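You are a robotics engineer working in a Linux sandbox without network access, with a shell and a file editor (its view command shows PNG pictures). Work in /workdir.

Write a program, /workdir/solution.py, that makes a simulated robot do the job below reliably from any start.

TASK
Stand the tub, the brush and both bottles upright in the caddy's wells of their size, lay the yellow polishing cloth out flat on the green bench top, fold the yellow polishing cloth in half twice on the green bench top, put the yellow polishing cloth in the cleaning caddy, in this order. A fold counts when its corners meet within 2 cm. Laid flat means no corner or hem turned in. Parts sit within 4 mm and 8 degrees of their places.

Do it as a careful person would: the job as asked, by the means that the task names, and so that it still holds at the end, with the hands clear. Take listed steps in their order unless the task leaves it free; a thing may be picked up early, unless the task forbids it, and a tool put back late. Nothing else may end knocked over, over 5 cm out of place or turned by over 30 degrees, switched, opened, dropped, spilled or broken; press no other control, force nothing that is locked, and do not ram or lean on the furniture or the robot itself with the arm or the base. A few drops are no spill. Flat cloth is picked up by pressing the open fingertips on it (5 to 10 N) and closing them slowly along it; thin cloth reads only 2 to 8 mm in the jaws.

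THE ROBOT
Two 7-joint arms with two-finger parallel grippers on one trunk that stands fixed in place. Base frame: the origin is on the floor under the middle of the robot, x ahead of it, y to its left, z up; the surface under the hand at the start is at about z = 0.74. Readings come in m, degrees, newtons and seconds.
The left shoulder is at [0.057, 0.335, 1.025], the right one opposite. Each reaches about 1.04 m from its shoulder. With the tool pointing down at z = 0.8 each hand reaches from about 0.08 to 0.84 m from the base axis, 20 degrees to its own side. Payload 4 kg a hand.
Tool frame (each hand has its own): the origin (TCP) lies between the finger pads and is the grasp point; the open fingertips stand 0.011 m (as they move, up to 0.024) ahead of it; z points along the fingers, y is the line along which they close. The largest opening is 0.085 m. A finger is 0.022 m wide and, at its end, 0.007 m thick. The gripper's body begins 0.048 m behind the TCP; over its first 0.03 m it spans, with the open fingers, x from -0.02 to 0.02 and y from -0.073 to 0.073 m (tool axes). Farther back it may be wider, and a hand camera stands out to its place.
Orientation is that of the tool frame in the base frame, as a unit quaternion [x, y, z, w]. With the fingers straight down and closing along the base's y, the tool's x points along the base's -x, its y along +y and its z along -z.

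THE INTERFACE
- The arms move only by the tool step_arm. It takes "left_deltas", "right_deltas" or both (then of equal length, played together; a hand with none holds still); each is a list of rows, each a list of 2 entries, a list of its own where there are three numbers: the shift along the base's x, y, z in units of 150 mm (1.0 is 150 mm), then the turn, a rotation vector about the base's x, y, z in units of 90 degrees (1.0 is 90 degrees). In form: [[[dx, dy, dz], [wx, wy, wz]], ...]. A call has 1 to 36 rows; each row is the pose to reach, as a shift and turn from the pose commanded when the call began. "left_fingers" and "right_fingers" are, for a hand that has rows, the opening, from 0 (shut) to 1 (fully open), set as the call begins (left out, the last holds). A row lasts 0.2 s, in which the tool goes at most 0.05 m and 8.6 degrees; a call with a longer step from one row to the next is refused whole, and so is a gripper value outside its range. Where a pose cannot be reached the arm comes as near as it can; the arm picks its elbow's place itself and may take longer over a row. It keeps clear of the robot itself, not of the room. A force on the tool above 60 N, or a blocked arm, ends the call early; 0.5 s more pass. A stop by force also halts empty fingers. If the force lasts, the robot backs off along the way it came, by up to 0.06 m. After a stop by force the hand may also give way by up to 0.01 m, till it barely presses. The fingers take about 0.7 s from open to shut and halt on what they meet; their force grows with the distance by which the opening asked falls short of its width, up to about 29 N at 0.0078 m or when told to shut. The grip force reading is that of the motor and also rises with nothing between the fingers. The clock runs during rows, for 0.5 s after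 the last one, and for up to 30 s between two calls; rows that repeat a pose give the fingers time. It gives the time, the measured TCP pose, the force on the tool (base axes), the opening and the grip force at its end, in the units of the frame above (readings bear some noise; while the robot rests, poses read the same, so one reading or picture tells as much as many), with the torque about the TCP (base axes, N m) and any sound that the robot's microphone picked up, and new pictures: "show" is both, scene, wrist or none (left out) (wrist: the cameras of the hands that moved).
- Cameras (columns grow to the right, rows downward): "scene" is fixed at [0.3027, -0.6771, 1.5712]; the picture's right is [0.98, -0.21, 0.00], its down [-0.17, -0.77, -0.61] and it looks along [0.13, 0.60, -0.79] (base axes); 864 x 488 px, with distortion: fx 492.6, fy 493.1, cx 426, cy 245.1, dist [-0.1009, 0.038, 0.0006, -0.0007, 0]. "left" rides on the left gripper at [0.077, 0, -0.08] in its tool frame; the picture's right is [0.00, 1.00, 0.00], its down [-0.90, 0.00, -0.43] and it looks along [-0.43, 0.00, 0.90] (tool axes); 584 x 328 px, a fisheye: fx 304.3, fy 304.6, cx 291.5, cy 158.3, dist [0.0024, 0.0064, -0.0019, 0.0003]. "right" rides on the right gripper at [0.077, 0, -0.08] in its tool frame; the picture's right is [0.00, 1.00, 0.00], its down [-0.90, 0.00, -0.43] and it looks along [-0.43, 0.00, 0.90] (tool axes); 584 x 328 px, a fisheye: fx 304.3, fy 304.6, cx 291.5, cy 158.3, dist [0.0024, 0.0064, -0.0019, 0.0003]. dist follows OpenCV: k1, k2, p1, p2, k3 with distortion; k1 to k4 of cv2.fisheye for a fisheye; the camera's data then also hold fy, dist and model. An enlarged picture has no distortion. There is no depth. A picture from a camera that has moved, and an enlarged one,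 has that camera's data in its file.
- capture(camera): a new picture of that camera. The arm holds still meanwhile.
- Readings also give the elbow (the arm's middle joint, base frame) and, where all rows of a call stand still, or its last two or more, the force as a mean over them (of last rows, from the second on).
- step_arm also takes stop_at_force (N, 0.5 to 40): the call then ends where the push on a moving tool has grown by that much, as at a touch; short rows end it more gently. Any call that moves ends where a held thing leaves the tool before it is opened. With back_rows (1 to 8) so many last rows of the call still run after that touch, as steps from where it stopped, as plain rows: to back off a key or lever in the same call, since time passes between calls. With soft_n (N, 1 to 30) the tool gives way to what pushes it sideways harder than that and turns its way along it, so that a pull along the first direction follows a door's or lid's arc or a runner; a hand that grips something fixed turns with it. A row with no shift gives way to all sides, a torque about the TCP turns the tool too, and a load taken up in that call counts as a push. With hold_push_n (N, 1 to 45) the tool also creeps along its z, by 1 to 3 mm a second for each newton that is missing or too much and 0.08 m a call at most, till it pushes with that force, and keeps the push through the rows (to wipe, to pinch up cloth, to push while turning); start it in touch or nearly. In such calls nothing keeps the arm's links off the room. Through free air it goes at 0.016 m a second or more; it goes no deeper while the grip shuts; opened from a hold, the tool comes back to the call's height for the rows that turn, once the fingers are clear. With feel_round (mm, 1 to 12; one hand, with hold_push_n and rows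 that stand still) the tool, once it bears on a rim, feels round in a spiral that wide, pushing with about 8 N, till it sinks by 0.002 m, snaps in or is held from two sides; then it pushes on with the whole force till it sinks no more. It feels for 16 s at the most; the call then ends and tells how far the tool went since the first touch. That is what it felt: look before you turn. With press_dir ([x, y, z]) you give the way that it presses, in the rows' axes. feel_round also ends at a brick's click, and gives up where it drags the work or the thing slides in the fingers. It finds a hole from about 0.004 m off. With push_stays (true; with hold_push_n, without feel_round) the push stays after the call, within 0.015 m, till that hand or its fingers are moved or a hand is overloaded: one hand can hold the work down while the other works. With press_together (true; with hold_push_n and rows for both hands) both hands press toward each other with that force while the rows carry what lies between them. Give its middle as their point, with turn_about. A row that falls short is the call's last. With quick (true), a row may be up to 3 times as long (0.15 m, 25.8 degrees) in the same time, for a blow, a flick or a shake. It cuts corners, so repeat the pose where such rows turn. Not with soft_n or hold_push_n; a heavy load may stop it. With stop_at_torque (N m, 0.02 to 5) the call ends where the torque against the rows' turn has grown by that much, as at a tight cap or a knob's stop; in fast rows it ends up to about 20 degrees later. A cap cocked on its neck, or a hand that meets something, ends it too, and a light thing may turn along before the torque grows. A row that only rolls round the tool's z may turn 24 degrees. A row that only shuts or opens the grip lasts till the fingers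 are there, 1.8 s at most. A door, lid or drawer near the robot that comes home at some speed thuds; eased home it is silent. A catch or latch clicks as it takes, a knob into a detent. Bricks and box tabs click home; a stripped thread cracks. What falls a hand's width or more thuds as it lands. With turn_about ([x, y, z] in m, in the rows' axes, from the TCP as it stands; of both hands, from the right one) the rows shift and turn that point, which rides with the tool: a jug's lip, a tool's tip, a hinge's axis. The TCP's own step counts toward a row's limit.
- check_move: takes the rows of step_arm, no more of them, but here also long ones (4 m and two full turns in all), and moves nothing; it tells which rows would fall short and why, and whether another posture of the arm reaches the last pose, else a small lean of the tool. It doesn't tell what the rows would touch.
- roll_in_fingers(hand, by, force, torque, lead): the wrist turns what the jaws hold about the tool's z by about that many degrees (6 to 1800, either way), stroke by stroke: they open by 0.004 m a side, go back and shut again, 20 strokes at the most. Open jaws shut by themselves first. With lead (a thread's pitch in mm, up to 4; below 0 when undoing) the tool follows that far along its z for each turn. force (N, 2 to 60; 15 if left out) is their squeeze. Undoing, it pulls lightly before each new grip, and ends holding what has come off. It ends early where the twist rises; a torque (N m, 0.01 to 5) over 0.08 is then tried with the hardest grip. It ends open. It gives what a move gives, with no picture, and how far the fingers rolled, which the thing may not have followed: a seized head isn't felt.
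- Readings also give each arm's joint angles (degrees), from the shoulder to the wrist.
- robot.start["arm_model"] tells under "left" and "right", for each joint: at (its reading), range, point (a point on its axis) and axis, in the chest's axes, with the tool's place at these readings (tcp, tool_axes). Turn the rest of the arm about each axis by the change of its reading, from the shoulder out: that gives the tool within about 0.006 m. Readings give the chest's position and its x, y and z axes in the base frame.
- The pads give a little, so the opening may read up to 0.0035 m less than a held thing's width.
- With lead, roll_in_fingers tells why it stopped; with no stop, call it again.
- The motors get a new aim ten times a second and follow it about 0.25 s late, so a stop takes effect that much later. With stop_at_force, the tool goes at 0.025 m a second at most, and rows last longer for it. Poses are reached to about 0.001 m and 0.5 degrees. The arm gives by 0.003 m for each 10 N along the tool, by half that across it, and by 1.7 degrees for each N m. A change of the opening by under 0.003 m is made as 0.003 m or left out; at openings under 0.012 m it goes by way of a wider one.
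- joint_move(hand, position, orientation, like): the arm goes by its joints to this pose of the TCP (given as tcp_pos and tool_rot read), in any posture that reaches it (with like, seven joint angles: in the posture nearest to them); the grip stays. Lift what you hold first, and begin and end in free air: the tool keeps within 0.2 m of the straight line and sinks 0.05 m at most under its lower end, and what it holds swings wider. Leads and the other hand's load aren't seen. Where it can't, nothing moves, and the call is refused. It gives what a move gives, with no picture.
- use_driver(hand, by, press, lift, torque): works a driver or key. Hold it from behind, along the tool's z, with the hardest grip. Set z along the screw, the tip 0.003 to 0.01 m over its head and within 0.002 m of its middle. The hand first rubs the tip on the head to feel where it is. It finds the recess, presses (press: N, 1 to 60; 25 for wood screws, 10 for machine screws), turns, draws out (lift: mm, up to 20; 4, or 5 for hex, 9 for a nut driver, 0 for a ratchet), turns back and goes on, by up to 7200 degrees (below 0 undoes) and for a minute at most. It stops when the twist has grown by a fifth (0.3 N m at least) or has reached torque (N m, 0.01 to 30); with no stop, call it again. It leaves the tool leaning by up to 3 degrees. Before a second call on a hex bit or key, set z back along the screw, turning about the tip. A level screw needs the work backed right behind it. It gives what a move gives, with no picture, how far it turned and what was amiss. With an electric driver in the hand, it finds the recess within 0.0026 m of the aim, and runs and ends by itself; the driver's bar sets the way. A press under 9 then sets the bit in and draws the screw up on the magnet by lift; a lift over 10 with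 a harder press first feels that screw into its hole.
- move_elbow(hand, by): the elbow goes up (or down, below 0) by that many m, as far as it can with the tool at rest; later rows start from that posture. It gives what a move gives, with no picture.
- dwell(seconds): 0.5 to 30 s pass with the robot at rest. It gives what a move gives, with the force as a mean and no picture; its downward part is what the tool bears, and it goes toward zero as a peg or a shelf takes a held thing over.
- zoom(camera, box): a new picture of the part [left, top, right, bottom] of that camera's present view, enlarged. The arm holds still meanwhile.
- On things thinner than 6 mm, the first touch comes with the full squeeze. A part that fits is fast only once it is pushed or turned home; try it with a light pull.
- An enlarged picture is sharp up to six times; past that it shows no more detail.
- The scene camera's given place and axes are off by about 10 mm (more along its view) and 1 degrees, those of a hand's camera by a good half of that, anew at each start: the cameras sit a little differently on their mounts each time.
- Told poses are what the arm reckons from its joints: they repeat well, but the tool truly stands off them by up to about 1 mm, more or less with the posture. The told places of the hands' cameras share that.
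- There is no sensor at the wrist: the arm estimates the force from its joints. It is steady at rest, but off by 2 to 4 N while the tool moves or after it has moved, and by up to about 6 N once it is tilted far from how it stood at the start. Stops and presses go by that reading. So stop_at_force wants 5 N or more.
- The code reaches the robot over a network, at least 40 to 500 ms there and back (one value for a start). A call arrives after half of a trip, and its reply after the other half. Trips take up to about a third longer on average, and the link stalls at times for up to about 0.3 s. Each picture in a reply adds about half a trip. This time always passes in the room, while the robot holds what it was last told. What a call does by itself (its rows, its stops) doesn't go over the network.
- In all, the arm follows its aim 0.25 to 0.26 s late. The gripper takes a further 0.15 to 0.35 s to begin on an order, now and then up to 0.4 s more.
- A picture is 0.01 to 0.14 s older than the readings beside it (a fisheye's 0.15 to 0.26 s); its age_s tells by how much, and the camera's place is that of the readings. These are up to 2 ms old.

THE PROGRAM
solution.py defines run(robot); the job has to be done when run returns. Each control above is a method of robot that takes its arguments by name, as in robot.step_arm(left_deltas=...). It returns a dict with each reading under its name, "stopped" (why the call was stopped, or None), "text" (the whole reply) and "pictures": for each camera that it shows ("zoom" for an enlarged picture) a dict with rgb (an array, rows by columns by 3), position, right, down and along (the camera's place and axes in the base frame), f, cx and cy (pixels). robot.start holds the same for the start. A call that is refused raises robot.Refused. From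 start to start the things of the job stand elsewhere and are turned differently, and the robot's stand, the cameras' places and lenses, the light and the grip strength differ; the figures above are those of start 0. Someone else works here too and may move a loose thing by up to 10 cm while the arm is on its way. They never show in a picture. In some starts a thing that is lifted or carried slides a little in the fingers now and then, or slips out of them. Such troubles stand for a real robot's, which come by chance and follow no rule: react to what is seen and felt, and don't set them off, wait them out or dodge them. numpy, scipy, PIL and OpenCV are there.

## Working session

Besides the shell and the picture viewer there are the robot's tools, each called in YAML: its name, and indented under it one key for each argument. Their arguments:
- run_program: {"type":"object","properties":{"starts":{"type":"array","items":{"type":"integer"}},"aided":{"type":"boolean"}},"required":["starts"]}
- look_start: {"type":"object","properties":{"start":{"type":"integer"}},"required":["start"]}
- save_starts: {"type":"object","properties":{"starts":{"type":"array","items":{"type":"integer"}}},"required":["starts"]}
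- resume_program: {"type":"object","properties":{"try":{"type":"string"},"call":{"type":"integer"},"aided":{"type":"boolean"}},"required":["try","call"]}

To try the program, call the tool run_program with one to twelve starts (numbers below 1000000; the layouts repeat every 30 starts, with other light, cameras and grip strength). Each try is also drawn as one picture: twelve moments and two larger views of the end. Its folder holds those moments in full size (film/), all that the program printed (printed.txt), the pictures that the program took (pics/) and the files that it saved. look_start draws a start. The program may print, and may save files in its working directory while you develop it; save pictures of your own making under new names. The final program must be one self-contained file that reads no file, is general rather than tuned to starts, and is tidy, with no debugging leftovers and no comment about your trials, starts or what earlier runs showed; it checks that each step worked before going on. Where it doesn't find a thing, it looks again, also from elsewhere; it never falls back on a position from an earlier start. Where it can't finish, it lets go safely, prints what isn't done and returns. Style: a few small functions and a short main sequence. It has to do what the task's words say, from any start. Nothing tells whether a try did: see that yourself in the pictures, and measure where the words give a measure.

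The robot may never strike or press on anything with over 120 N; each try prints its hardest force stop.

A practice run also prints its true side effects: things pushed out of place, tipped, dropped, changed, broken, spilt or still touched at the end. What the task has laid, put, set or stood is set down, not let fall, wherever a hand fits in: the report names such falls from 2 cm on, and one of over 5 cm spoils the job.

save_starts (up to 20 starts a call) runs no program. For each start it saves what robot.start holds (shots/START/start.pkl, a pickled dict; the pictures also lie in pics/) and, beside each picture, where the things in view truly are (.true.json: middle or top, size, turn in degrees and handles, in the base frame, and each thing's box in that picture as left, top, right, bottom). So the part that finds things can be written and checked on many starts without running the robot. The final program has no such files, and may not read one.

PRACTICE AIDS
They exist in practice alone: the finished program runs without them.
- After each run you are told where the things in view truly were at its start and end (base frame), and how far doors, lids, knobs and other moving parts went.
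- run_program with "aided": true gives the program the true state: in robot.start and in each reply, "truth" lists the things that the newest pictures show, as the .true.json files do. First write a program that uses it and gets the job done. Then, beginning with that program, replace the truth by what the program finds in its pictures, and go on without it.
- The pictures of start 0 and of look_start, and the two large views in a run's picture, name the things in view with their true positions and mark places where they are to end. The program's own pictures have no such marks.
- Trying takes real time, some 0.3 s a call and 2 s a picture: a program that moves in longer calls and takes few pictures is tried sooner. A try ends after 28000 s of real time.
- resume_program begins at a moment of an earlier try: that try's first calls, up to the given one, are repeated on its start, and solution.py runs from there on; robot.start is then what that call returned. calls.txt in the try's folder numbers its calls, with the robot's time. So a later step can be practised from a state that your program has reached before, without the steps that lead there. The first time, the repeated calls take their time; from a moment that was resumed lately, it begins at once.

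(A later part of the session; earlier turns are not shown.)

run_program:
  starts: [3,4,5,6,7,8,9,11,13,15,23,24]
  aided: true

```text
start 3: the program ran to its end; ended at 233 s after 86 calls; force stops 0; side effects: none; picture: runs/027_start3/film.png
truly, at the start (base frame, m): cleaning caddy middle [0.553, 0.17, 0.754], turned -91.0 degrees; green swab tub middle [0.357, 0.254, 0.78], turned -90.0 degrees; blue screen spray middle [0.357, 0.124, 0.792], turned -90.0 degrees; red keyboard brush middle [0.357, 0.186, 0.78], turned -90.0 degrees; orange dropper bottle middle [0.358, 0.066, 0.779], turned -90.0 degrees; yellow polishing cloth middle [0.495, -0.237, 0.759], its own corners [[0.562, -0.26, 0.741], [0.572, -0.166, 0.741], [0.405, -0.254, 0.741], [0.491, -0.363, 0.741]], 25% lying open; green bench top top [0.63, -0.255, 0.74], turned -90.0 degrees; cleaning caddy top [0.554, 0.204, 0.744], turned -91.0 degrees; bottle tray middle [0.357, 0.166, 0.744], turned -90.0 degrees
truly, at the end (base frame, m): cleaning caddy middle [0.553, 0.17, 0.754], turned -91.0 degrees; green swab tub middle [0.357, 0.254, 0.78], turned -90.0 degrees; blue screen spray middle [0.357, 0.124, 0.792], turned -90.0 degrees; red keyboard brush middle [0.357, 0.186, 0.78], turned -90.0 degrees; orange dropper bottle middle [0.358, 0.066, 0.779], turned -90.0 degrees; yellow polishing cloth middle [0.579, -0.223, 0.741], its own corners [[0.422, -0.382, 0.741], [0.423, -0.069, 0.741], [0.73, -0.069, 0.741], [0.732, -0.373, 0.741]], 100% lying open; green bench top top [0.63, -0.255, 0.74], turned -90.0 degrees; cleaning caddy top [0.554, 0.204, 0.744], turned -91.0 degrees

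start 4: the program ran to its end; ended at 214 s after 82 calls; force stops 0; side effects: none; picture: runs/027_start4/film.png
truly, at the start (base frame, m): cleaning caddy middle [0.44, 0.063, 0.754], turned -92.0 degrees; green swab tub middle [0.258, 0.167, 0.78], turned -92.0 degrees; blue screen spray middle [0.252, 0.037, 0.792], turned -92.0 degrees; red keyboard brush middle [0.255, 0.099, 0.78], turned -92.0 degrees; orange dropper bottle middle [0.25, -0.021, 0.779], turned -92.0 degrees; yellow polishing cloth middle [0.395, -0.337, 0.759], its own corners [[0.462, -0.36, 0.741], [0.472, -0.266, 0.741], [0.305, -0.354, 0.741], [0.391, -0.463, 0.741]], 25% lying open; green bench top top [0.53, -0.355, 0.74], turned -90.0 degrees; cleaning caddy top [0.441, 0.097, 0.744], turned -92.0 degrees; bottle tray middle [0.254, 0.079, 0.744], turned -92.0 degrees
truly, at the end (base frame, m): cleaning caddy middle [0.44, 0.063, 0.754], turned -92.0 degrees; green swab tub middle [0.258, 0.167, 0.78], turned -92.0 degrees; blue screen spray middle [0.252, 0.037, 0.792], turned -92.0 degrees; red keyboard brush middle [0.255, 0.099, 0.78], turned -92.0 degrees; orange dropper bottle middle [0.25, -0.021, 0.779], turned -92.0 degrees; yellow polishing cloth middle [0.512, -0.324, 0.741], its own corners [[0.357, -0.485, 0.741], [0.353, -0.171, 0.741], [0.666, -0.17, 0.741], [0.665, -0.471, 0.741]], 99% lying open; green bench top top [0.53, -0.355, 0.74], turned -90.0 degrees; cleaning caddy top [0.441, 0.097, 0.744], turned -92.0 degrees

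start 5: the program ran to its end; ended at 122 s after 44 calls; force stops 0; side effects: none; picture: runs/027_start5/film.png
truly, at the start (base frame, m): cleaning caddy middle [0.555, 0.17, 0.754], turned -90.0 degrees; green swab tub middle [0.361, 0.256, 0.78], turned -90.0 degrees; blue screen spray middle [0.361, 0.126, 0.792], turned -90.0 degrees; red keyboard brush middle [0.361, 0.188, 0.78], turned -90.0 degrees; orange dropper bottle middle [0.36, 0.068, 0.779], turned -90.0 degrees; yellow polishing cloth middle [0.495, -0.237, 0.759], its own corners [[0.562, -0.26, 0.741], [0.572, -0.166, 0.741], [0.405, -0.254, 0.741], [0.491, -0.363, 0.741]], 25% lying open; green bench top top [0.63, -0.255, 0.74], turned -90.0 degrees; cleaning caddy top [0.555, 0.204, 0.744], turned -90.0 degrees; bottle tray middle [0.361, 0.168, 0.744], turned -90.0 degrees
truly, at the end (base frame, m): cleaning caddy middle [0.555, 0.17, 0.754], turned -90.0 degrees; green swab tub middle [0.361, 0.256, 0.78], turned -90.0 degrees; blue screen spray middle [0.361, 0.126, 0.792], turned -90.0 degrees; red keyboard brush middle [0.361, 0.188, 0.78], turned -90.0 degrees; orange dropper bottle middle [0.36, 0.068, 0.779], turned -90.0 degrees; yellow polishing cloth middle [0.529, -0.165, 0.742], its own corners [[0.357, -0.3, 0.757], [0.397, 0.008, 0.741], [0.7, -0.029, 0.747], [0.665, -0.334, 0.741]], 98% lying open; green bench top top [0.63, -0.255, 0.74], turned -90.0 degrees; cleaning caddy top [0.555, 0.204, 0.744], turned -90.0 degrees

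start 6: the program ran to its end; ended at 223 s after 84 calls; force stops 0; side effects: none; picture: runs/027_start6/film.png
truly, at the start (base frame, m): cleaning caddy middle [0.549, 0.18, 0.754], turned -90.0 degrees; green swab tub middle [0.351, 0.28, 0.78], turned -88.0 degrees; blue screen spray middle [0.355, 0.15, 0.792], turned -88.0 degrees; red keyboard brush middle [0.353, 0.212, 0.78], turned -88.0 degrees; orange dropper bottle middle [0.357, 0.092, 0.779], turned -88.0 degrees; yellow polishing cloth middle [0.495, -0.237, 0.759], its own corners [[0.562, -0.26, 0.741], [0.572, -0.166, 0.741], [0.405, -0.254, 0.741], [0.491, -0.363, 0.741]], 25% lying open; green bench top top [0.63, -0.255, 0.74], turned -90.0 degrees; cleaning caddy top [0.549, 0.214, 0.744], turned -90.0 degrees; bottle tray middle [0.354, 0.192, 0.744], turned -88.0 degrees
truly, at the end (base frame, m): cleaning caddy middle [0.549, 0.18, 0.754], turned -90.0 degrees; green swab tub middle [0.351, 0.28, 0.78], turned -88.0 degrees; blue screen spray middle [0.355, 0.15, 0.792], turned -88.0 degrees; red keyboard brush middle [0.353, 0.212, 0.78], turned -88.0 degrees; orange dropper bottle middle [0.357, 0.092, 0.779], turned -88.0 degrees; yellow polishing cloth middle [0.551, -0.25, 0.741], its own corners [[0.394, -0.41, 0.741], [0.394, -0.096, 0.741], [0.705, -0.095, 0.741], [0.701, -0.4, 0.741]], 100% lying open; green bench top top [0.63, -0.255, 0.74], turned -90.0 degrees; cleaning caddy top [0.549, 0.214, 0.744], turned -90.0 degrees; bottle tray middle [0.354, 0.192, 0.744], turned -88.0 degrees

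start 7: the program ran to its end; ended at 120 s after 44 calls; force stops 0; side effects: none; picture: runs/027_start7/film.png
truly, at the start (base frame, m): cleaning caddy middle [0.44, 0.168, 0.754], turned -88.0 degrees; green swab tub middle [0.268, 0.258, 0.78], turned -90.0 degrees; blue screen spray middle [0.268, 0.128, 0.792], turned -90.0 degrees; red keyboard brush middle [0.268, 0.19, 0.78], turned -90.0 degrees; orange dropper bottle middle [0.268, 0.07, 0.779], turned -90.0 degrees; yellow polishing cloth middle [0.395, -0.237, 0.759], its own corners [[0.462, -0.26, 0.741], [0.472, -0.166, 0.741], [0.305, -0.254, 0.741], [0.391, -0.363, 0.741]], 25% lying open; green bench top top [0.53, -0.255, 0.74], turned -90.0 degrees; cleaning caddy top [0.439, 0.202, 0.744], turned -88.0 degrees; bottle tray middle [0.268, 0.17, 0.744], turned -90.0 degrees
truly, at the end (base frame, m): cleaning caddy middle [0.44, 0.168, 0.754], turned -88.0 degrees; green swab tub middle [0.268, 0.258, 0.78], turned -90.0 degrees; blue screen spray middle [0.268, 0.128, 0.792], turned -90.0 degrees; red keyboard brush middle [0.268, 0.19, 0.78], turned -90.0 degrees; orange dropper bottle middle [0.268, 0.07, 0.779], turned -90.0 degrees; yellow polishing cloth middle [0.473, -0.188, 0.741], its own corners [[0.318, -0.349, 0.742], [0.318, -0.04, 0.741], [0.618, -0.035, 0.755], [0.626, -0.335, 0.744]], 97% lying open; green bench top top [0.53, -0.255, 0.74], turned -90.0 degrees; cleaning caddy top [0.439, 0.202, 0.744], turned -88.0 degrees

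start 8: the program ran to its end; ended at 215 s after 84 calls; force stops 0; side effects: none; picture: runs/027_start8/film.png
truly, at the start (base frame, m): cleaning caddy middle [0.6, 0.162, 0.754], turned -90.0 degrees; green swab tub middle [0.403, 0.246, 0.78], turned -90.0 degrees; blue screen spray middle [0.404, 0.116, 0.792], turned -90.0 degrees; red keyboard brush middle [0.404, 0.178, 0.78], turned -90.0 degrees; orange dropper bottle middle [0.405, 0.058, 0.779], turned -90.0 degrees; yellow polishing cloth middle [0.545, -0.237, 0.759], its own corners [[0.612, -0.26, 0.741], [0.622, -0.166, 0.741], [0.455, -0.254, 0.741], [0.541, -0.363, 0.741]], 25% lying open; green bench top top [0.68, -0.255, 0.74], turned -90.0 degrees; cleaning caddy top [0.6, 0.196, 0.744], turned -90.0 degrees; bottle tray middle [0.404, 0.158, 0.744], turned -90.0 degrees
truly, at the end (base frame, m): cleaning caddy middle [0.6, 0.162, 0.754], turned -90.0 degrees; green swab tub middle [0.403, 0.246, 0.78], turned -90.0 degrees; blue screen spray middle [0.404, 0.116, 0.792], turned -90.0 degrees; red keyboard brush middle [0.404, 0.178, 0.78], turned -90.0 degrees; orange dropper bottle middle [0.405, 0.058, 0.779], turned -90.0 degrees; yellow polishing cloth middle [0.583, -0.258, 0.741], its own corners [[0.428, -0.419, 0.741], [0.428, -0.103, 0.741], [0.74, -0.103, 0.741], [0.728, -0.409, 0.741]], 99% lying open; green bench top top [0.68, -0.255, 0.74], turned -90.0 degrees; cleaning caddy top [0.6, 0.196, 0.744], turned -90.0 degrees

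start 9: the program ran to its end; ended at 145 s after 64 calls; force stops 0; side effects: none; picture: runs/027_start9/film.png
truly, at the start (base frame, m): cleaning caddy middle [0.502, 0.157, 0.754], turned -88.0 degrees; green swab tub middle [0.311, 0.287, 0.78], turned -88.0 degrees; blue screen spray middle [0.315, 0.157, 0.792], turned -88.0 degrees; red keyboard brush middle [0.313, 0.219, 0.78], turned -88.0 degrees; orange dropper bottle middle [0.317, 0.099, 0.779], turned -88.0 degrees; yellow polishing cloth middle [0.445, -0.237, 0.759], its own corners [[0.512, -0.26, 0.741], [0.522, -0.166, 0.741], [0.355, -0.254, 0.741], [0.441, -0.363, 0.741]], 25% lying open; green bench top top [0.58, -0.255, 0.74], turned -90.0 degrees; cleaning caddy top [0.501, 0.191, 0.744], turned -88.0 degrees; bottle tray middle [0.314, 0.199, 0.744], turned -88.0 degrees
truly, at the end (base frame, m): cleaning caddy middle [0.501, 0.16, 0.754], turned -89.0 degrees; green swab tub middle [0.311, 0.287, 0.78], turned -88.0 degrees; blue screen spray middle [0.315, 0.157, 0.792], turned -88.0 degrees; red keyboard brush middle [0.313, 0.219, 0.78], turned -88.0 degrees; orange dropper bottle middle [0.317, 0.099, 0.779], turned -88.0 degrees; yellow polishing cloth middle [0.535, -0.251, 0.741], its own corners [[0.379, -0.411, 0.741], [0.379, -0.097, 0.741], [0.688, -0.092, 0.741], [0.689, -0.403, 0.741]], 99% lying open; green bench top top [0.58, -0.255, 0.74], turned -90.0 degrees; cleaning caddy top [0.501, 0.194, 0.744], turned -89.0 degrees; bottle tray middle [0.314, 0.199, 0.744], turned -88.0 degrees

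start 11: the program ran to its end; ended at 153 s after 64 calls; force stops 0; side effects: none; picture: runs/027_start11/film.png
truly, at the start (base frame, m): cleaning caddy middle [0.555, 0.22, 0.754], turned -90.0 degrees; green swab tub middle [0.363, 0.331, 0.78], turned -90.0 degrees; blue screen spray middle [0.362, 0.201, 0.792], turned -90.0 degrees; red keyboard brush middle [0.363, 0.263, 0.78], turned -90.0 degrees; orange dropper bottle middle [0.362, 0.143, 0.779], turned -90.0 degrees; yellow polishing cloth middle [0.495, -0.187, 0.759], its own corners [[0.562, -0.21, 0.741], [0.572, -0.116, 0.741], [0.405, -0.204, 0.741], [0.491, -0.313, 0.741]], 25% lying open; green bench top top [0.63, -0.205, 0.74], turned -90.0 degrees; cleaning caddy top [0.555, 0.254, 0.744], turned -90.0 degrees; bottle tray middle [0.362, 0.243, 0.744], turned -90.0 degrees
truly, at the end (base frame, m): cleaning caddy middle [0.555, 0.22, 0.754], turned -90.0 degrees; green swab tub middle [0.363, 0.331, 0.78], turned -90.0 degrees; blue screen spray middle [0.362, 0.201, 0.792], turned -90.0 degrees; red keyboard brush middle [0.363, 0.263, 0.78], turned -90.0 degrees; orange dropper bottle middle [0.362, 0.143, 0.779], turned -90.0 degrees; yellow polishing cloth middle [0.482, -0.138, 0.741], its own corners [[0.327, -0.297, 0.741], [0.324, 0.016, 0.741], [0.637, 0.017, 0.741], [0.64, -0.291, 0.741]], 100% lying open; green bench top top [0.63, -0.205, 0.74], turned -90.0 degrees; cleaning caddy top [0.555, 0.254, 0.744], turned -90.0 degrees; bottle tray middle [0.362, 0.243, 0.744], turned -90.0 degrees

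start 13: the program ran to its end; ended at 162 s after 68 calls; force stops 0; side effects: none; picture: runs/027_start13/film.png
truly, at the start (base frame, m): cleaning caddy middle [0.495, 0.158, 0.754], turned -91.0 degrees; green swab tub middle [0.308, 0.288, 0.78], turned -90.0 degrees; blue screen spray middle [0.309, 0.158, 0.792], turned -90.0 degrees; red keyboard brush middle [0.308, 0.22, 0.78], turned -90.0 degrees; orange dropper bottle middle [0.309, 0.1, 0.779], turned -90.0 degrees; yellow polishing cloth middle [0.445, -0.237, 0.759], its own corners [[0.512, -0.26, 0.741], [0.522, -0.166, 0.741], [0.355, -0.254, 0.741], [0.441, -0.363, 0.741]], 25% lying open; green bench top top [0.58, -0.255, 0.74], turned -90.0 degrees; cleaning caddy top [0.496, 0.192, 0.744], turned -91.0 degrees; bottle tray middle [0.308, 0.2, 0.744], turned -90.0 degrees
truly, at the end (base frame, m): cleaning caddy middle [0.495, 0.158, 0.754], turned -91.0 degrees; green swab tub middle [0.308, 0.288, 0.78], turned -90.0 degrees; blue screen spray middle [0.309, 0.158, 0.792], turned -90.0 degrees; red keyboard brush middle [0.308, 0.22, 0.78], turned -90.0 degrees; orange dropper bottle middle [0.309, 0.1, 0.779], turned -90.0 degrees; yellow polishing cloth middle [0.568, -0.16, 0.741], its own corners [[0.382, -0.283, 0.743], [0.448, 0.012, 0.741], [0.755, -0.037, 0.741], [0.676, -0.34, 0.743]], 98% lying open; green bench top top [0.58, -0.255, 0.74], turned -90.0 degrees; cleaning caddy top [0.496, 0.192, 0.744], turned -91.0 degrees; bottle tray middle [0.308, 0.2, 0.744], turned -90.0 degrees

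start 15: the program ran to its end; ended at 114 s after 47 calls; force stops 0; side effects: none; picture: runs/027_start15/film.png
truly, at the start (base frame, m): cleaning caddy middle [0.499, 0.114, 0.754], turned -90.0 degrees; green swab tub middle [0.324, 0.199, 0.78], turned -91.0 degrees; blue screen spray middle [0.32, 0.069, 0.792], turned -91.0 degrees; red keyboard brush middle [0.322, 0.131, 0.78], turned -91.0 degrees; orange dropper bottle middle [0.319, 0.011, 0.779], turned -91.0 degrees; yellow polishing cloth middle [0.445, -0.287, 0.759], its own corners [[0.512, -0.31, 0.741], [0.522, -0.216, 0.741], [0.355, -0.304, 0.741], [0.441, -0.413, 0.741]], 25% lying open; green bench top top [0.58, -0.305, 0.74], turned -90.0 degrees; cleaning caddy top [0.5, 0.148, 0.744], turned -90.0 degrees; bottle tray middle [0.321, 0.111, 0.744], turned -91.0 degrees
truly, at the end (base frame, m): cleaning caddy middle [0.499, 0.114, 0.754], turned -90.0 degrees; green swab tub middle [0.324, 0.199, 0.78], turned -91.0 degrees; blue screen spray middle [0.32, 0.069, 0.792], turned -91.0 degrees; red keyboard brush middle [0.322, 0.131, 0.78], turned -91.0 degrees; orange dropper bottle middle [0.319, 0.011, 0.779], turned -91.0 degrees; yellow polishing cloth middle [0.546, -0.224, 0.742], its own corners [[0.391, -0.383, 0.741], [0.391, -0.071, 0.741], [0.652, -0.163, 0.742], [0.693, -0.358, 0.741]], 92% lying open; green bench top top [0.58, -0.305, 0.74], turned -90.0 degrees; cleaning caddy top [0.5, 0.148, 0.744], turned -90.0 degrees

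start 23: the program ran to its end; ended at 115 s after 46 calls; force stops 0; side effects: none; picture: runs/027_start23/film.png
truly, at the start (base frame, m): cleaning caddy middle [0.505, 0.27, 0.754], turned -90.0 degrees; green swab tub middle [0.331, 0.367, 0.78], turned -91.0 degrees; blue screen spray middle [0.329, 0.237, 0.792], turned -91.0 degrees; red keyboard brush middle [0.33, 0.299, 0.78], turned -91.0 degrees; orange dropper bottle middle [0.327, 0.179, 0.779], turned -91.0 degrees; yellow polishing cloth middle [0.445, -0.137, 0.759], its own corners [[0.512, -0.16, 0.741], [0.522, -0.066, 0.741], [0.355, -0.154, 0.741], [0.441, -0.263, 0.741]], 25% lying open; green bench top top [0.58, -0.155, 0.74], turned -90.0 degrees; cleaning caddy top [0.505, 0.304, 0.744], turned -90.0 degrees; bottle tray middle [0.33, 0.279, 0.744], turned -91.0 degrees
truly, at the end (base frame, m): cleaning caddy middle [0.505, 0.27, 0.754], turned -90.0 degrees; green swab tub middle [0.331, 0.367, 0.78], turned -91.0 degrees; blue screen spray middle [0.329, 0.237, 0.792], turned -91.0 degrees; red keyboard brush middle [0.33, 0.299, 0.78], turned -91.0 degrees; orange dropper bottle middle [0.327, 0.179, 0.779], turned -91.0 degrees; yellow polishing cloth middle [0.536, -0.067, 0.743], its own corners [[0.372, -0.21, 0.741], [0.381, 0.016, 0.746], [0.69, -0.025, 0.745], [0.661, -0.186, 0.741]], 81% lying open; green bench top top [0.58, -0.155, 0.74], turned -90.0 degrees; cleaning caddy top [0.505, 0.304, 0.744], turned -90.0 degrees; bottle tray middle [0.33, 0.279, 0.744], turned -91.0 degrees

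start 24: the program ran to its end; ended at 110 s after 47 calls; force stops 0; side effects: none; picture: runs/027_start24/film.png
truly, at the start (base frame, m): cleaning caddy middle [0.54, 0.059, 0.754], turned -89.0 degrees; green swab tub middle [0.352, 0.177, 0.78], turned -89.0 degrees; blue screen spray middle [0.354, 0.047, 0.792], turned -89.0 degrees; red keyboard brush middle [0.353, 0.109, 0.78], turned -89.0 degrees; orange dropper bottle middle [0.355, -0.011, 0.779], turned -89.0 degrees; yellow polishing cloth middle [0.495, -0.337, 0.759], its own corners [[0.562, -0.36, 0.741], [0.572, -0.266, 0.741], [0.405, -0.354, 0.741], [0.491, -0.463, 0.741]], 25% lying open; green bench top top [0.63, -0.355, 0.74], turned -90.0 degrees; cleaning caddy top [0.54, 0.093, 0.744], turned -89.0 degrees; bottle tray middle [0.353, 0.089, 0.744], turned -89.0 degrees
truly, at the end (base frame, m): cleaning caddy middle [0.54, 0.059, 0.754], turned -89.0 degrees; green swab tub middle [0.352, 0.177, 0.78], turned -89.0 degrees; blue screen spray middle [0.354, 0.047, 0.792], turned -89.0 degrees; red keyboard brush middle [0.353, 0.109, 0.78], turned -89.0 degrees; orange dropper bottle middle [0.355, -0.011, 0.779], turned -89.0 degrees; yellow polishing cloth middle [0.557, -0.291, 0.743], its own corners [[0.389, -0.427, 0.741], [0.413, -0.205, 0.745], [0.701, -0.222, 0.76], [0.679, -0.422, 0.741]], 80% lying open; green bench top top [0.63, -0.355, 0.74], turned -90.0 degrees; cleaning caddy top [0.54, 0.093, 0.744], turned -89.0 degrees
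```

```bash
cd /workdir; ls; cat dev/res.sh; dev/res.sh 027
```

```text
__pycache__
dev
layouts.txt
pics
runs
shots
solution.py
src
start0
#!/bin/bash
# res.sh NNN [width] [grep pattern]
for d in $(ls -d runs/$1_start* | sort -t t -k3 -n); do echo "== ${d#*start}"; grep -h "^RESULT\|REFUSED\|Error" $d/log.txt | grep -E "${3:-.}" | sed 's/^RESULT //; s/, /,/g' | tr -s ' ' | cut -c1-${2:-170}; done
== 3
variant 0.04 0
heap [180 223 209 44] [29 24 22 21] TRUE open 0.25 top 0.803 edges [125,94,188,138] diag [157,213] z [0,0,0,0]
 pinched [0.0115,0.0029]
 span 0.17558518605338924 [0.0115,0.0029] [[3.3,-3.7,1.0],[-2.0,1.6,0.0]]
pass1 [260 306 242 316] [ 7 2 5 20] TRUE open 0.8 top 0.76 edges [262,203,306,274] diag [371,365] z [1,0,3,0]
 pinched [0.0029,0.0029]
 span 0.24694037358450954 [0.0019,0.0019] [[0.2,-1.9,2.2],[0.1,1.3,0.0]]
pass2 [305 307 315 313] [22 4 6 24] TRUE open 0.97 top 0.762 edges [295,314,300,276] diag [424,413] z [0,0,0,0]
 swept c3 out 48 TRUE open 1.0 top 0.752 edges [309,313,308,305] diag [439,434] z [0,0,0,0]
 pressed 20N c3 out 50 TRUE open 1.0 top 0.752 edges [311,313,308,305] diag [439,435] z [0,0,0,0]
 pressed 30s c3 out 50 TRUE open 1.0 top 0.753 edges [311,314,308,304] diag [439,435] z [0,0,0,0]
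 pinched [0.04,-0.022,0] c3 out 82 TRUE open 1.0 top 0.752 edges [310,313,307,304] diag [439,433] z [0,0,0,0]
== 4
variant 0.04 0
heap [168 225 222 47] [23 31 23 20] TRUE open 0.25 top 0.803 edges [125,94,188,138] diag [157,213] z [0,0,0,0]
 pinched [0.0028,0.0032]
 span 0.18109041761965713 [0.0028,0.0028] [[4.7,-1.5,0.3],[-3.1,3.4,0.8]]
pass1 [227 325 329 304] [17 22 7 11] TRUE open 0.87 top 0.768 edges [287,310,292,184] diag [336,411] z [1,0,6,0]
 pinched [0.0024,0.0024]
pass2 [313 310 309 309] [9 2 2 9] TRUE open 0.97 top 0.754 edges [309,310,311,300] diag [438,431] z [0,0,0,0]
 swept c3 out -1 TRUE open 0.98 top 0.754 edges [313,311,312,304] diag [439,437] z [0,0,0,0]
 pressed 20N c3 out -1 TRUE open 0.98 top 0.754 edges [313,312,312,304] diag [439,437] z [0,0,0,0]
 pressed 30s c3 out -1 TRUE open 0.98 top 0.754 edges [313,312,312,304] diag [439,437] z [0,0,0,0]
 pinched [0.04,-0.022,0] c3 out 46 TRUE open 0.99 top 0.754 edges [308,314,313,301] diag [441,432] z [0,0,0,0]
== 5
variant 0.04 0
heap [176 222 212 48] [26 26 21 21] TRUE open 0.25 top 0.803 edges [125,94,188,138] diag [157,213] z [0,0,0,0]
 pinched [0.0097,0.0024]
 span 0.16788641422858852 [0.0097,0.0029] [[4.6,-3.5,-1.1],[-3.1,1.9,-2.0]]
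pass1 [301 311 208 321] [ 8 4 6 25] TRUE open 0.8 top 0.773 edges [268,191,306,300] diag [326,411] z [0,0,4,0]
 pinched [0.0024,0.0029]
pass2 [311 307 314 308] [4 4 4 2] TRUE open 0.98 top 0.757 edges [310,310,305,307] diag [437,434] z [16,0,6,0]
== 6
variant 0.032 0
heap [177 222 209 47] [28 24 22 21] TRUE open 0.25 top 0.803 edges [125,94,188,138] diag [157,213] z [0,0,0,0]
 pinched [0.0125,0.0029]
 span 0.1757083330057496 [0.0115,0.0029] [[2.7,-2.5,-0.4],[-2.5,4.8,1.3]]
pass1 [246 292 317 320] [50 5 15 13] TRUE open 0.85 top 0.774 edges [247,308,235,199] diag [311,376] z [0,0,1,0]
 pinched [0.0026,0.0026]
pass2 [314 310 309 312] [7 2 2 9] TRUE open 0.98 top 0.75 edges [310,312,311,306] diag [443,432] z [0,0,0,0]
 swept c3 out 64 TRUE open 1.0 top 0.75 edges [313,314,311,308] diag [443,437] z [0,0,0,0]
 pressed 20N c3 out 64 TRUE open 1.0 top 0.75 edges [313,314,311,308] diag [443,437] z [0,0,0,0]
 pressed 30s c3 out 63 TRUE open 1.0 top 0.75 edges [312,314,311,307] diag [442,436] z [0,0,0,0]
 pinched [0.04,-0.022,0] c3 out 104 TRUE open 1.0 top 0.752 edges [307,313,311,305] diag [442,432] z [0,0,0,0]
== 7
variant 0.032 0
heap [172 221 215 48] [26 29 21 20] TRUE open 0.25 top 0.803 edges [125,94,188,138] diag [157,213] z [0,0,0,0]
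 pinched [0.0108,0.0029]
 span 0.18566427486951995 [0.0079,0.0031] [[3.4,-3.4,0.0],[-2.7,5.0,-0.9]]
pass1 [223 321 338 309] [11 25 7 7] TRUE open 0.86 top 0.769 edges [304,311,271,198] diag [329,421] z [0,0,1,1]
 pinched [0.0024,0.0019]
pass2 [307 306 316 309] [7 7 1 6] TRUE open 0.97 top 0.755 edges [308,309,300,300] diag [434,426] z [1,0,14,3]
== 8
variant 0.02 1
heap [171 220 213 48] [26 26 21 20] TRUE open 0.25 top 0.803 edges [125,94,188,138] diag [157,213] z [0,0,0,0]
 pinched [0.01,0.0024]
 span 0.2049197177080327 [0.01,0.0024] [[1.6,-0.9,1.4],[-2.1,4.5,1.7]]
pass1 [253 310 330 307] [13 22 5 12] TRUE open 0.9 top 0.768 edges [299,309,289,188] diag [341,414] z [1,0,5,0]
 pinched [0.0024,0.0024]
pass2 [314 309 305 306] [ 5 4 2 12] TRUE open 0.98 top 0.752 edges [302,312,311,305] diag [442,427] z [1,0,0,0]
 swept c3 out 51 TRUE open 0.99 top 0.749 edges [309,316,313,308] diag [444,436] z [0,0,0,0]
 pressed 20N c3 out 51 TRUE open 0.98 top 0.75 edges [309,316,313,308] diag [444,436] z [0,0,0,0]
 pressed 30s c3 out 52 TRUE open 0.98 top 0.749 edges [310,316,313,308] diag [444,436] z [0,0,0,0]
 pinched [0.04,-0.022,0] c3 out 93 TRUE open 0.99 top 0.752 edges [300,316,312,306] diag [444,428] z [0,0,0,0]
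== 9
variant 0.02 2
heap [176 221 212 47] [25 29 22 20] TRUE open 0.25 top 0.803 edges [125,94,188,138] diag [157,213] z [0,0,0,0]
 pinched [0.0115,0.0022]
 span 0.2030566189070253 [0.0104,0.0022] [[1.7,-0.8,0.0],[0.3,-0.2,-0.2]]
pass1 [268 310 323 312] [33 14 5 15] TRUE open 0.91 top 0.77 edges [295,304,275,189] diag [327,410] z [0,0,2,0]
 pinched [0.0022,0.0022]
pass2 [313 307 309 313] [ 4 2 4 10] TRUE open 0.99 top 0.754 edges [305,312,309,307] diag [442,429] z [0,0,0,0]
 swept c3 out 50 TRUE open 0.99 top 0.75 edges [310,314,310,310] diag [444,435] z [0,0,0,0]
 pinched [0.03,-0.022,0.012] c3 out 90 TRUE open 0.99 top 0.751 edges [310,313,309,311] diag [444,435] z [0,0,0,0]
== 11
variant 0.02 3
heap [167 221 218 49] [23 27 22 20] TRUE open 0.25 top 0.803 edges [125,94,188,138] diag [157,213] z [0,0,0,0]
 pinched [0.0092,0.0029]
 span 0.20803064440928182 [0.0092,0.0024] [[1.3,-2.9,-0.6],[-3.5,3.3,-1.9]]
pass1 [306 309 310 313] [ 9 3 2 19] TRUE open 0.96 top 0.761 edges [289,309,310,287] diag [438,406] z [0,0,0,0]
 pinched [0.0024,0.0024]
pass2 [312 310 313 315] [ 5 3 2 10] TRUE open 0.98 top 0.753 edges [307,311,312,306] diag [439,434] z [0,0,0,0]
 swept c3 out -0 TRUE open 0.98 top 0.753 edges [311,311,312,307] diag [439,437] z [0,0,0,0]
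 pinched [0.03,-0.022,0] c3 out 18 TRUE open 1.0 top 0.753 edges [313,313,313,308] diag [441,440] z [0,0,0,0]
== 13
variant 0.02 4
heap [176 220 210 50] [26 29 20 19] TRUE open 0.25 top 0.803 edges [125,94,188,138] diag [157,213] z [0,0,0,0]
 pinched [0.0115,0.0024]
 span 0.21328661859018078 [0.0018,0.0024] [[1.3,-0.2,-0.6],[-0.3,0.6,-1.4]]
pass1 [300 300 313 315] [44 3 4 15] TRUE open 0.94 top 0.779 edges [303,304,254,241] diag [355,413] z [2,0,38,0]
 pinched [0.0021,0.0024]
pass2 [306 311 316 306] [8 5 5 7] TRUE open 0.98 top 0.756 edges [290,313,304,305] diag [439,419] z [2,0,0,0]
 swept c2 out -4 TRUE open 0.98 top 0.756 edges [290,313,305,307] diag [440,419] z [2,0,0,0]
 pinched [0.04,-0.028,0.02] c2 out 30 TRUE open 0.98 top 0.758 edges [299,302,310,313] diag [446,419] z [2,0,0,2]
== 15
variant 0.012 0
heap [174 223 215 47] [26 27 21 20] TRUE open 0.25 top 0.803 edges [125,94,188,138] diag [157,213] z [0,0,0,0]
 pinched [0.0118,0.0019]
 span 0.20925515657088492 [0.0118,0.0019] [[3.0,-2.4,-1.2],[-3.2,1.6,0.8]]
pass1 [278 311 326 312] [37 13 4 9] TRUE open 0.92 top 0.772 edges [298,304,265,211] diag [338,414] z [0,11,1,0]
 pinched [0.0022,0.003]
 span 0.20562174454972273 [0.0022,0.003] [[-0.8,-3.7,0.6],[0.0,3.3,1.1]]
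pass2 [276 313 324 312] [35 13 4 16] TRUE open 0.92 top 0.767 edges [303,312,276,199] diag [341,416] z [0,0,1,0]
== 23
variant 0.012 0
heap [169 222 219 46] [24 31 22 18] TRUE open 0.25 top 0.803 edges [125,94,188,138] diag [157,213] z [0,0,0,0]
 pinched [0.0028,0.0024]
 span 0.2012978467225171 [0.0028,0.0024] [[2.9,-1.6,-0.2],[-1.1,2.6,1.1]]
pass1 [240 311 292 310] [11 7 5 7] TRUE open 0.83 top 0.77 edges [305,276,292,173] diag [341,396] z [0,29,1,0]
 pinched [0.0024,0.0028]
 span 0.19501635185950197 [0.0024,0.0028] [[-0.2,-3.1,0.5],[-0.4,3.1,0.8]]
pass2 [239 312 269 313] [ 6 4 3 21] TRUE open 0.81 top 0.765 edges [289,226,311,163] diag [367,345] z [0,5,4,0]
== 24
variant 0.02 2
heap [167 222 217 52] [24 26 22 20] TRUE open 0.25 top 0.803 edges [125,94,188,138] diag [157,213] z [0,0,0,0]
 pinched [0.0028,0.0024]
 span 0.215806049385705 [0.0028,0.0024] [[4.0,-3.8,0.8],[-1.6,4.3,1.3]]
pass1 [258 312 328 308] [14 29 4 19] TRUE open 0.88 top 0.769 edges [286,293,287,187] diag [350,388] z [0,25,1,0]
 pinched [0.0032,0.0028]
 span 0.20119478718580036 [0.0032,0.0028] [[0.4,-4.2,0.1],[0.3,4.8,-0.1]]
pass2 [248 299 269 314] [ 8 4 4 23] TRUE open 0.8 top 0.77 edges [290,223,288,202] diag [373,343] z [0,4,19,0]
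```

```bash
cd /workdir; wc -l src/*; cat src/a_head.py src/b_pic.py
```

```text
   71 src/a_head.py
  209 src/b_pic.py
  126 src/c_rig.py
  113 src/d_items.py
   76 src/e_outline.py
  232 src/f_cloth.py
  827 total
"""Stow four items in the caddy's wells, then spread, fold and stow the polishing cloth."""
from functools import cached_property
from itertools import combinations
from typing import NamedTuple

import cv2
import numpy as np
from scipy.ndimage import gaussian_filter1d, minimum_filter1d
from scipy.optimize import least_squares
from scipy.spatial.transform import Rotation


class Item(NamedTuple):
    name: str
    radius: float
    height: float
    body: float         # height of the coloured part
    well: float         # place of its well along the caddy's row


TUB = Item("tub", 0.0216, 0.072, 0.072, 0.0755)
SPRAY = Item("spray bottle", 0.0162, 0.096, 0.072, 0.0115)
BRUSH = Item("brush", 0.0121, 0.073, 0.042, -0.0425)
DROPPER = Item("dropper bottle", 0.0097, 0.070, 0.046, -0.0885)
ITEMS = (TUB, DROPPER, BRUSH, SPRAY)  # the tallest goes last, so that it is in no one's way

BENCH = 0.74                    # height of the bench top
FLOOR = BENCH + 0.004           # floor of the tray, the wells and the compartment
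RIM = BENCH + 0.028             # top of the caddy
CADDY = np.array([0.216, 0.292])  # along and across the row of wells
PLAY = 0.0011                   # by which a well's radius exceeds its item's
SIDE = 0.31                     # of the square cloth
COLOURS = {"bench": (143, 165, 125), "grey": (105, 98, 90), "wood": (150, 115, 85), "cloth": (215, 165, 55),
           TUB.name: (78, 115, 80), SPRAY.name: (70, 92, 115), BRUSH.name: (142, 66, 54), DROPPER.name: (180, 106, 46)}

HANDS = ("left", "right")
SHOULDER = {"left": np.array([0.057, 0.335, 1.025]), "right": np.array([0.057, -0.335, 1.025])}
OPEN = 0.085                    # largest opening of the jaws
TIP = 0.024                     # from the TCP to the shut fingertips


class Trouble(Exception):
    """A step did not work."""


# ---------------------------------------------------------------- plane geometry

def unit(degrees):
    return np.array([np.cos(np.radians(degrees)), np.sin(np.radians(degrees))])


def azimuth(v):
    return np.degrees(np.arctan2(v[1], v[0]))


def norm(v):
    return np.linalg.norm(v, axis=-1)


def direction(v):
    return v / norm(v)


def across(v):
    return np.array([-v[1], v[0]])


def nearest(angle, to, period=180):
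    return (angle - to + period / 2) % period - period / 2 + to


# ---------------------------------------------------------------- pictures

class Picture:
    """A hand camera's picture, colour-balanced on the bench, with its mount's error taken out."""

    def __init__(self, raw, mount=np.zeros(6), gap=OPEN):
        self.raw = raw
        told = np.array([raw["right"], raw["down"], raw["along"]]).T
        self.position = raw["position"] + told @ mount[:3]
        self.axes = told @ Rotation.from_rotvec(mount[3:]).as_matrix()
        self.matrix = np.array([[raw["f"], 0, raw["cx"]], [0, raw["fy"], raw["cy"]], [0, 0, 1]])
        self.dist = np.array(raw["dist"], float)
        self.gap = gap

    @cached_property
    def rgb(self):
        rgb = cv2.GaussianBlur(self.raw["rgb"], (0, 0), 0.7)
        hsv = cv2.cvtColor(rgb, cv2.COLOR_RGB2HSV)
        bench = cv2.inRange(hsv, (33, 30, 90), (68, 90, 255)) > 0
        gain = COLOURS["bench"] / np.median(rgb[bench], axis=0) if bench.sum() > 2000 else 1
        return (rgb * gain).astype(np.float32)

    @cached_property
    def labels(self):
        tints = np.diff(np.log(self.rgb + 8))[:, :, None] - np.diff(np.log(np.array(list(COLOURS.values())) + 8))
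        return norm(tints).argmin(axis=2)

    def mask(self, colour):
        """1 where that is the nearest of the known colours."""
        return (self.labels == list(COLOURS).index(colour)) * self.clear

    @cached_property
    def clear(self):
        """1 where the fingers hide nothing."""
        rows, columns = np.indices(self.rgb.shape[:2])
        beyond_pad = np.abs(columns - self.raw["cx"]) - 1200 * self.gap
        finger = (rows > 198) & (beyond_pad > -14) & (beyond_pad < 38 + 1.2 * np.maximum(rows - 228, 0))
        return np.float32(~finger & ((rows < 272) | (beyond_pad < -14)))

    @cached_property
    def over_bench(self):
        """1 within the bench top's outline."""
        bench = cv2.findNonZero(cv2.erode(self.mask("bench"), np.ones((9, 9))))
        inside = np.zeros_like(self.clear)
        if bench is not None:
            cv2.fillConvexPoly(inside, cv2.convexHull(bench), 1)
        return cv2.dilate(inside, np.ones((31, 31)))

    def pixel(self, points):
        q = (points - self.position) @ self.axes
        off = norm(q[..., :2]) + 1e-12
        angle = np.arctan2(off, q[..., 2])
        bent = angle * (1 + sum(k * angle ** (2 * n + 2) for n, k in enumerate(self.dist)))
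        return q[..., :2] * (bent / off)[..., None] * np.diag(self.matrix)[:2] + self.matrix[:2, 2]

    def ray(self, pixels):
        pixels = np.asarray(pixels, float)
        flat = cv2.fisheye.undistortPoints(pixels.reshape(-1, 1, 2), self.matrix, self.dist)[:, 0]
        return (np.c_[flat, np.ones(len(flat))] @ self.axes.T).reshape(*pixels.shape[:-1], 3)

    def on_level(self, pixels, z):
        ray = self.ray(pixels)
        return self.position[:2] + ray[..., :2] * (z - self.position[2]) / ray[..., 2:]

    def sample(self, image, xy, z):
        """The image's values at a 2-D array of points on the level z."""
        uv = self.pixel(np.dstack([xy, np.full(xy.shape[:2], z)])).astype(np.float32)
        return cv2.remap(image, uv[..., 0], uv[..., 1], cv2.INTER_LINEAR)


def grid(centre, half, step):
    """Points of a square patch: rows run along x, columns along y."""
    ticks = np.arange(-round(half / step), round(half / step) + 1) * step
    return np.dstack(np.meshgrid(ticks, ticks, indexing="ij")) + centre


def peak(scores):
    return np.unravel_index(np.argmax(scores), scores.shape)


class Caddy(NamedTuple):
    centre: np.ndarray
    turn: float                 # azimuth of the row of wells, which lies to the right

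    def place(self, along, left):
        return self.centre + along * unit(self.turn) + left * unit(self.turn + 90)

    def well(self, item):
        return self.place(item.well, -0.11)


def find_caddy(picture, facing=0):
    """The dark rectangle of the caddy's size, turned about that way, or None."""
    points = grid(np.array([0.5, 0.1]), 0.5, 0.004)
    dark = picture.sample(picture.mask("grey") * (picture.rgb[..., 1] < 140), points, RIM)
    bench = picture.sample(picture.mask("bench"), points, RIM)
    best = (0.7, None)
    for turn in np.arange(-90, 90, 2.0):
        local = np.abs(grid(0, 0.21, 0.004) @ np.array([unit(turn), unit(turn + 90)]).T)
        outside = (local - CADDY / 2).max(axis=2)
        body, border = np.float32(outside < 0), np.float32((outside > 0) & (outside < 0.02))
        scores = cv2.filter2D(dark - bench, -1, body / body.sum())
        scores += cv2.filter2D(bench - dark, -1, border / border.sum()) / 2
        if scores.max() > best[0]:
            best = (scores.max(), Caddy(points[peak(scores)], nearest(turn, facing)))
    return best[1]


def find_well(picture, radius, near, reach):
    """Centre of the dark disc of this radius within reach of a point, and how clear it is."""
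    shade = np.log(picture.rgb.mean(axis=2) + 10)
    spokes = np.array([unit(a) for a in range(0, 360, 10)])

    def at(image, centres, radii):
        points = centres[:, None, None] + spokes[:, None] * radii[:, None]
        return picture.sample(image, points.reshape(len(centres), -1, 2), RIM).reshape(points.shape[:3])

    centres = grid(near, reach, 0.001).reshape(-1, 2)
    ring = radius + np.array([-0.0012, 0.0015])
    step = np.diff(at(shade, centres, ring))[..., 0] * (at(picture.clear, centres, ring).min(axis=2) > 0.99)
    scores = np.clip(step, -0.15, 0.15).mean(axis=1) / 0.15
    centre = centres[np.argmax(scores)]

    radii = radius + np.arange(-0.003, 0.003, 0.0002)
    slope = np.diff(at(np.exp(shade), centre[None], radii)[0])
    edge = np.clip(slope - slope.max(axis=1, keepdims=True) / 2, 0, None) + 1e-9
    rim = centre + spokes * (edge @ (radii[1:] - 0.0001) / edge.sum(axis=1))[:, None]
    weight = np.clip(step[np.argmax(scores)] / 0.15, 0, 1)
    fit = least_squares(lambda p: weight * (norm(rim - p[:2]) - p[2]), [*centre, radius], loss="cauchy", f_scale=0.0004)
    return fit.x[:2], scores.max()


def find_empty_caddy(picture):
    """The caddy, turned so that its four empty wells are where they belong, or None."""
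    found = find_caddy(picture)
    for caddy in (found, found._replace(turn=found.turn + 180)) if found else ():
        if all(find_well(picture, item.radius + PLAY, caddy.well(item), 0.018)[1] > 0.6 for item in ITEMS):
            return caddy


def fit_mount(sightings):
    """The camera mount's error that agrees best with (picture, item, pixel) sightings of wells, and the misfit."""
    def misfit(p):
        wells = dict(zip(ITEMS, p[6:].reshape(-1, 2)))
        errors = [Picture(raw, p[:6]).pixel(np.r_[wells[item], RIM]) - pixel for raw, item, pixel in sightings]
        return np.r_[np.ravel(errors) / 0.3, p[:3] / 0.005, p[3:6] / 0.01]

    guess = {item: Picture(raw).on_level(pixel, RIM) for raw, item, pixel in sightings}
    fit = least_squares(misfit, np.r_[np.zeros(6), np.ravel([guess[item] for item in ITEMS])], loss="soft_l1", x_scale=0.01)
    return fit.x[:6], 0.3 * np.abs(fit.fun[:-6]).max()


def largest_blob(mask):
    count, labels, stats, _ = cv2.connectedComponentsWithStats(mask.astype(np.uint8))
    return labels == (1 + np.argmax(stats[1:, cv2.CC_STAT_AREA]) if count > 1 else -1)


def silhouette(picture, item, foot, axis=(0, 0, 1), sunk=0):
    """Mask of the item's coloured part, were its foot there, its axis that way and so much of it hidden."""
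    turn = Rotation.align_vectors([axis], [(0, 0, 1)])[0]
    rims = [(*(item.radius * unit(a)), z) for a in range(0, 360, 20) for z in (sunk, item.body)]
    hull = cv2.convexHull(np.int32(picture.pixel(foot + turn.apply(rims)) * 16))
    return cv2.fillConvexPoly(np.zeros(picture.clear.shape, np.uint8), hull, 1, shift=4) > 0


def item_mask(picture, item):
    mask = picture.mask(item.name) * picture.over_bench
    cloth = largest_blob(picture.mask("cloth"))
    if cloth.sum() > 300:
        mask *= cv2.morphologyEx(np.uint8(cloth), cv2.MORPH_CLOSE, np.ones((15, 15))) == 0
    return largest_blob(cv2.morphologyEx(mask, cv2.MORPH_OPEN, np.ones((3, 3))))


def spot_item(picture, item):
    """Rough place of the item, or None."""
    rows, columns = np.nonzero(item_mask(picture, item))
    if len(rows) > 25:
        xy = picture.on_level([columns.mean(), rows.mean()], FLOOR + item.body / 2)
        expected = (2 * item.radius * picture.raw["f"] / norm(picture.position - np.r_[xy, FLOOR])) ** 2
        return xy if len(rows) > 0.25 * expected else None


def sight_item(picture, item, near, low=FLOOR + 0.008):
    """The vertical plane through the camera and a standing item's axis, as (normal, offset)."""
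    normal = across(direction(near - picture.position[:2]))
    offsets = np.arange(-0.04, 0.04, 0.0001)
    line = (near + offsets[:, None] * normal)[None]
    profile = np.mean([picture.sample(picture.rgb, line, z)[0] for z in low + np.arange(0, 0.025, 0.002)], axis=0)
    chroma = np.log(profile + 20)
    chroma -= 0.7 * chroma.mean(axis=1, keepdims=True)
    edge = norm(np.gradient(cv2.GaussianBlur(chroma, (1, 0), 0, sigmaY=5), axis=0))
    half = round(item.radius / 0.0001)
    pairs = np.sqrt(edge[:-2 * half] * edge[2 * half:]) * (np.abs(offsets[half:-half]) < 0.008)
    middle = np.argmax(pairs) + half
    flanks = [at - 10 + np.argmax(edge[at - 10:at + 11]) for at in (middle - half, middle + half)]
    return normal, normal @ near + offsets[flanks].mean()


def overlap(picture, item, foot, axis=(0, 0, 1)):
    seen, model = item_mask(picture, item), silhouette(picture, item, foot, axis)
    return (seen & model).sum() / max((seen | model).sum(), 1)


def measure_slide(picture, item, foot):
    """How far below that place the foot of the held item is, from the end that shows beyond the fingertips."""
    votes = 2 * picture.mask(item.name)[:195] - 1
    return max(np.arange(-0.004, 0.045, 0.001), key=lambda slide: votes[silhouette(picture, item, foot - [0, 0, slide])[:195]].sum())
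```

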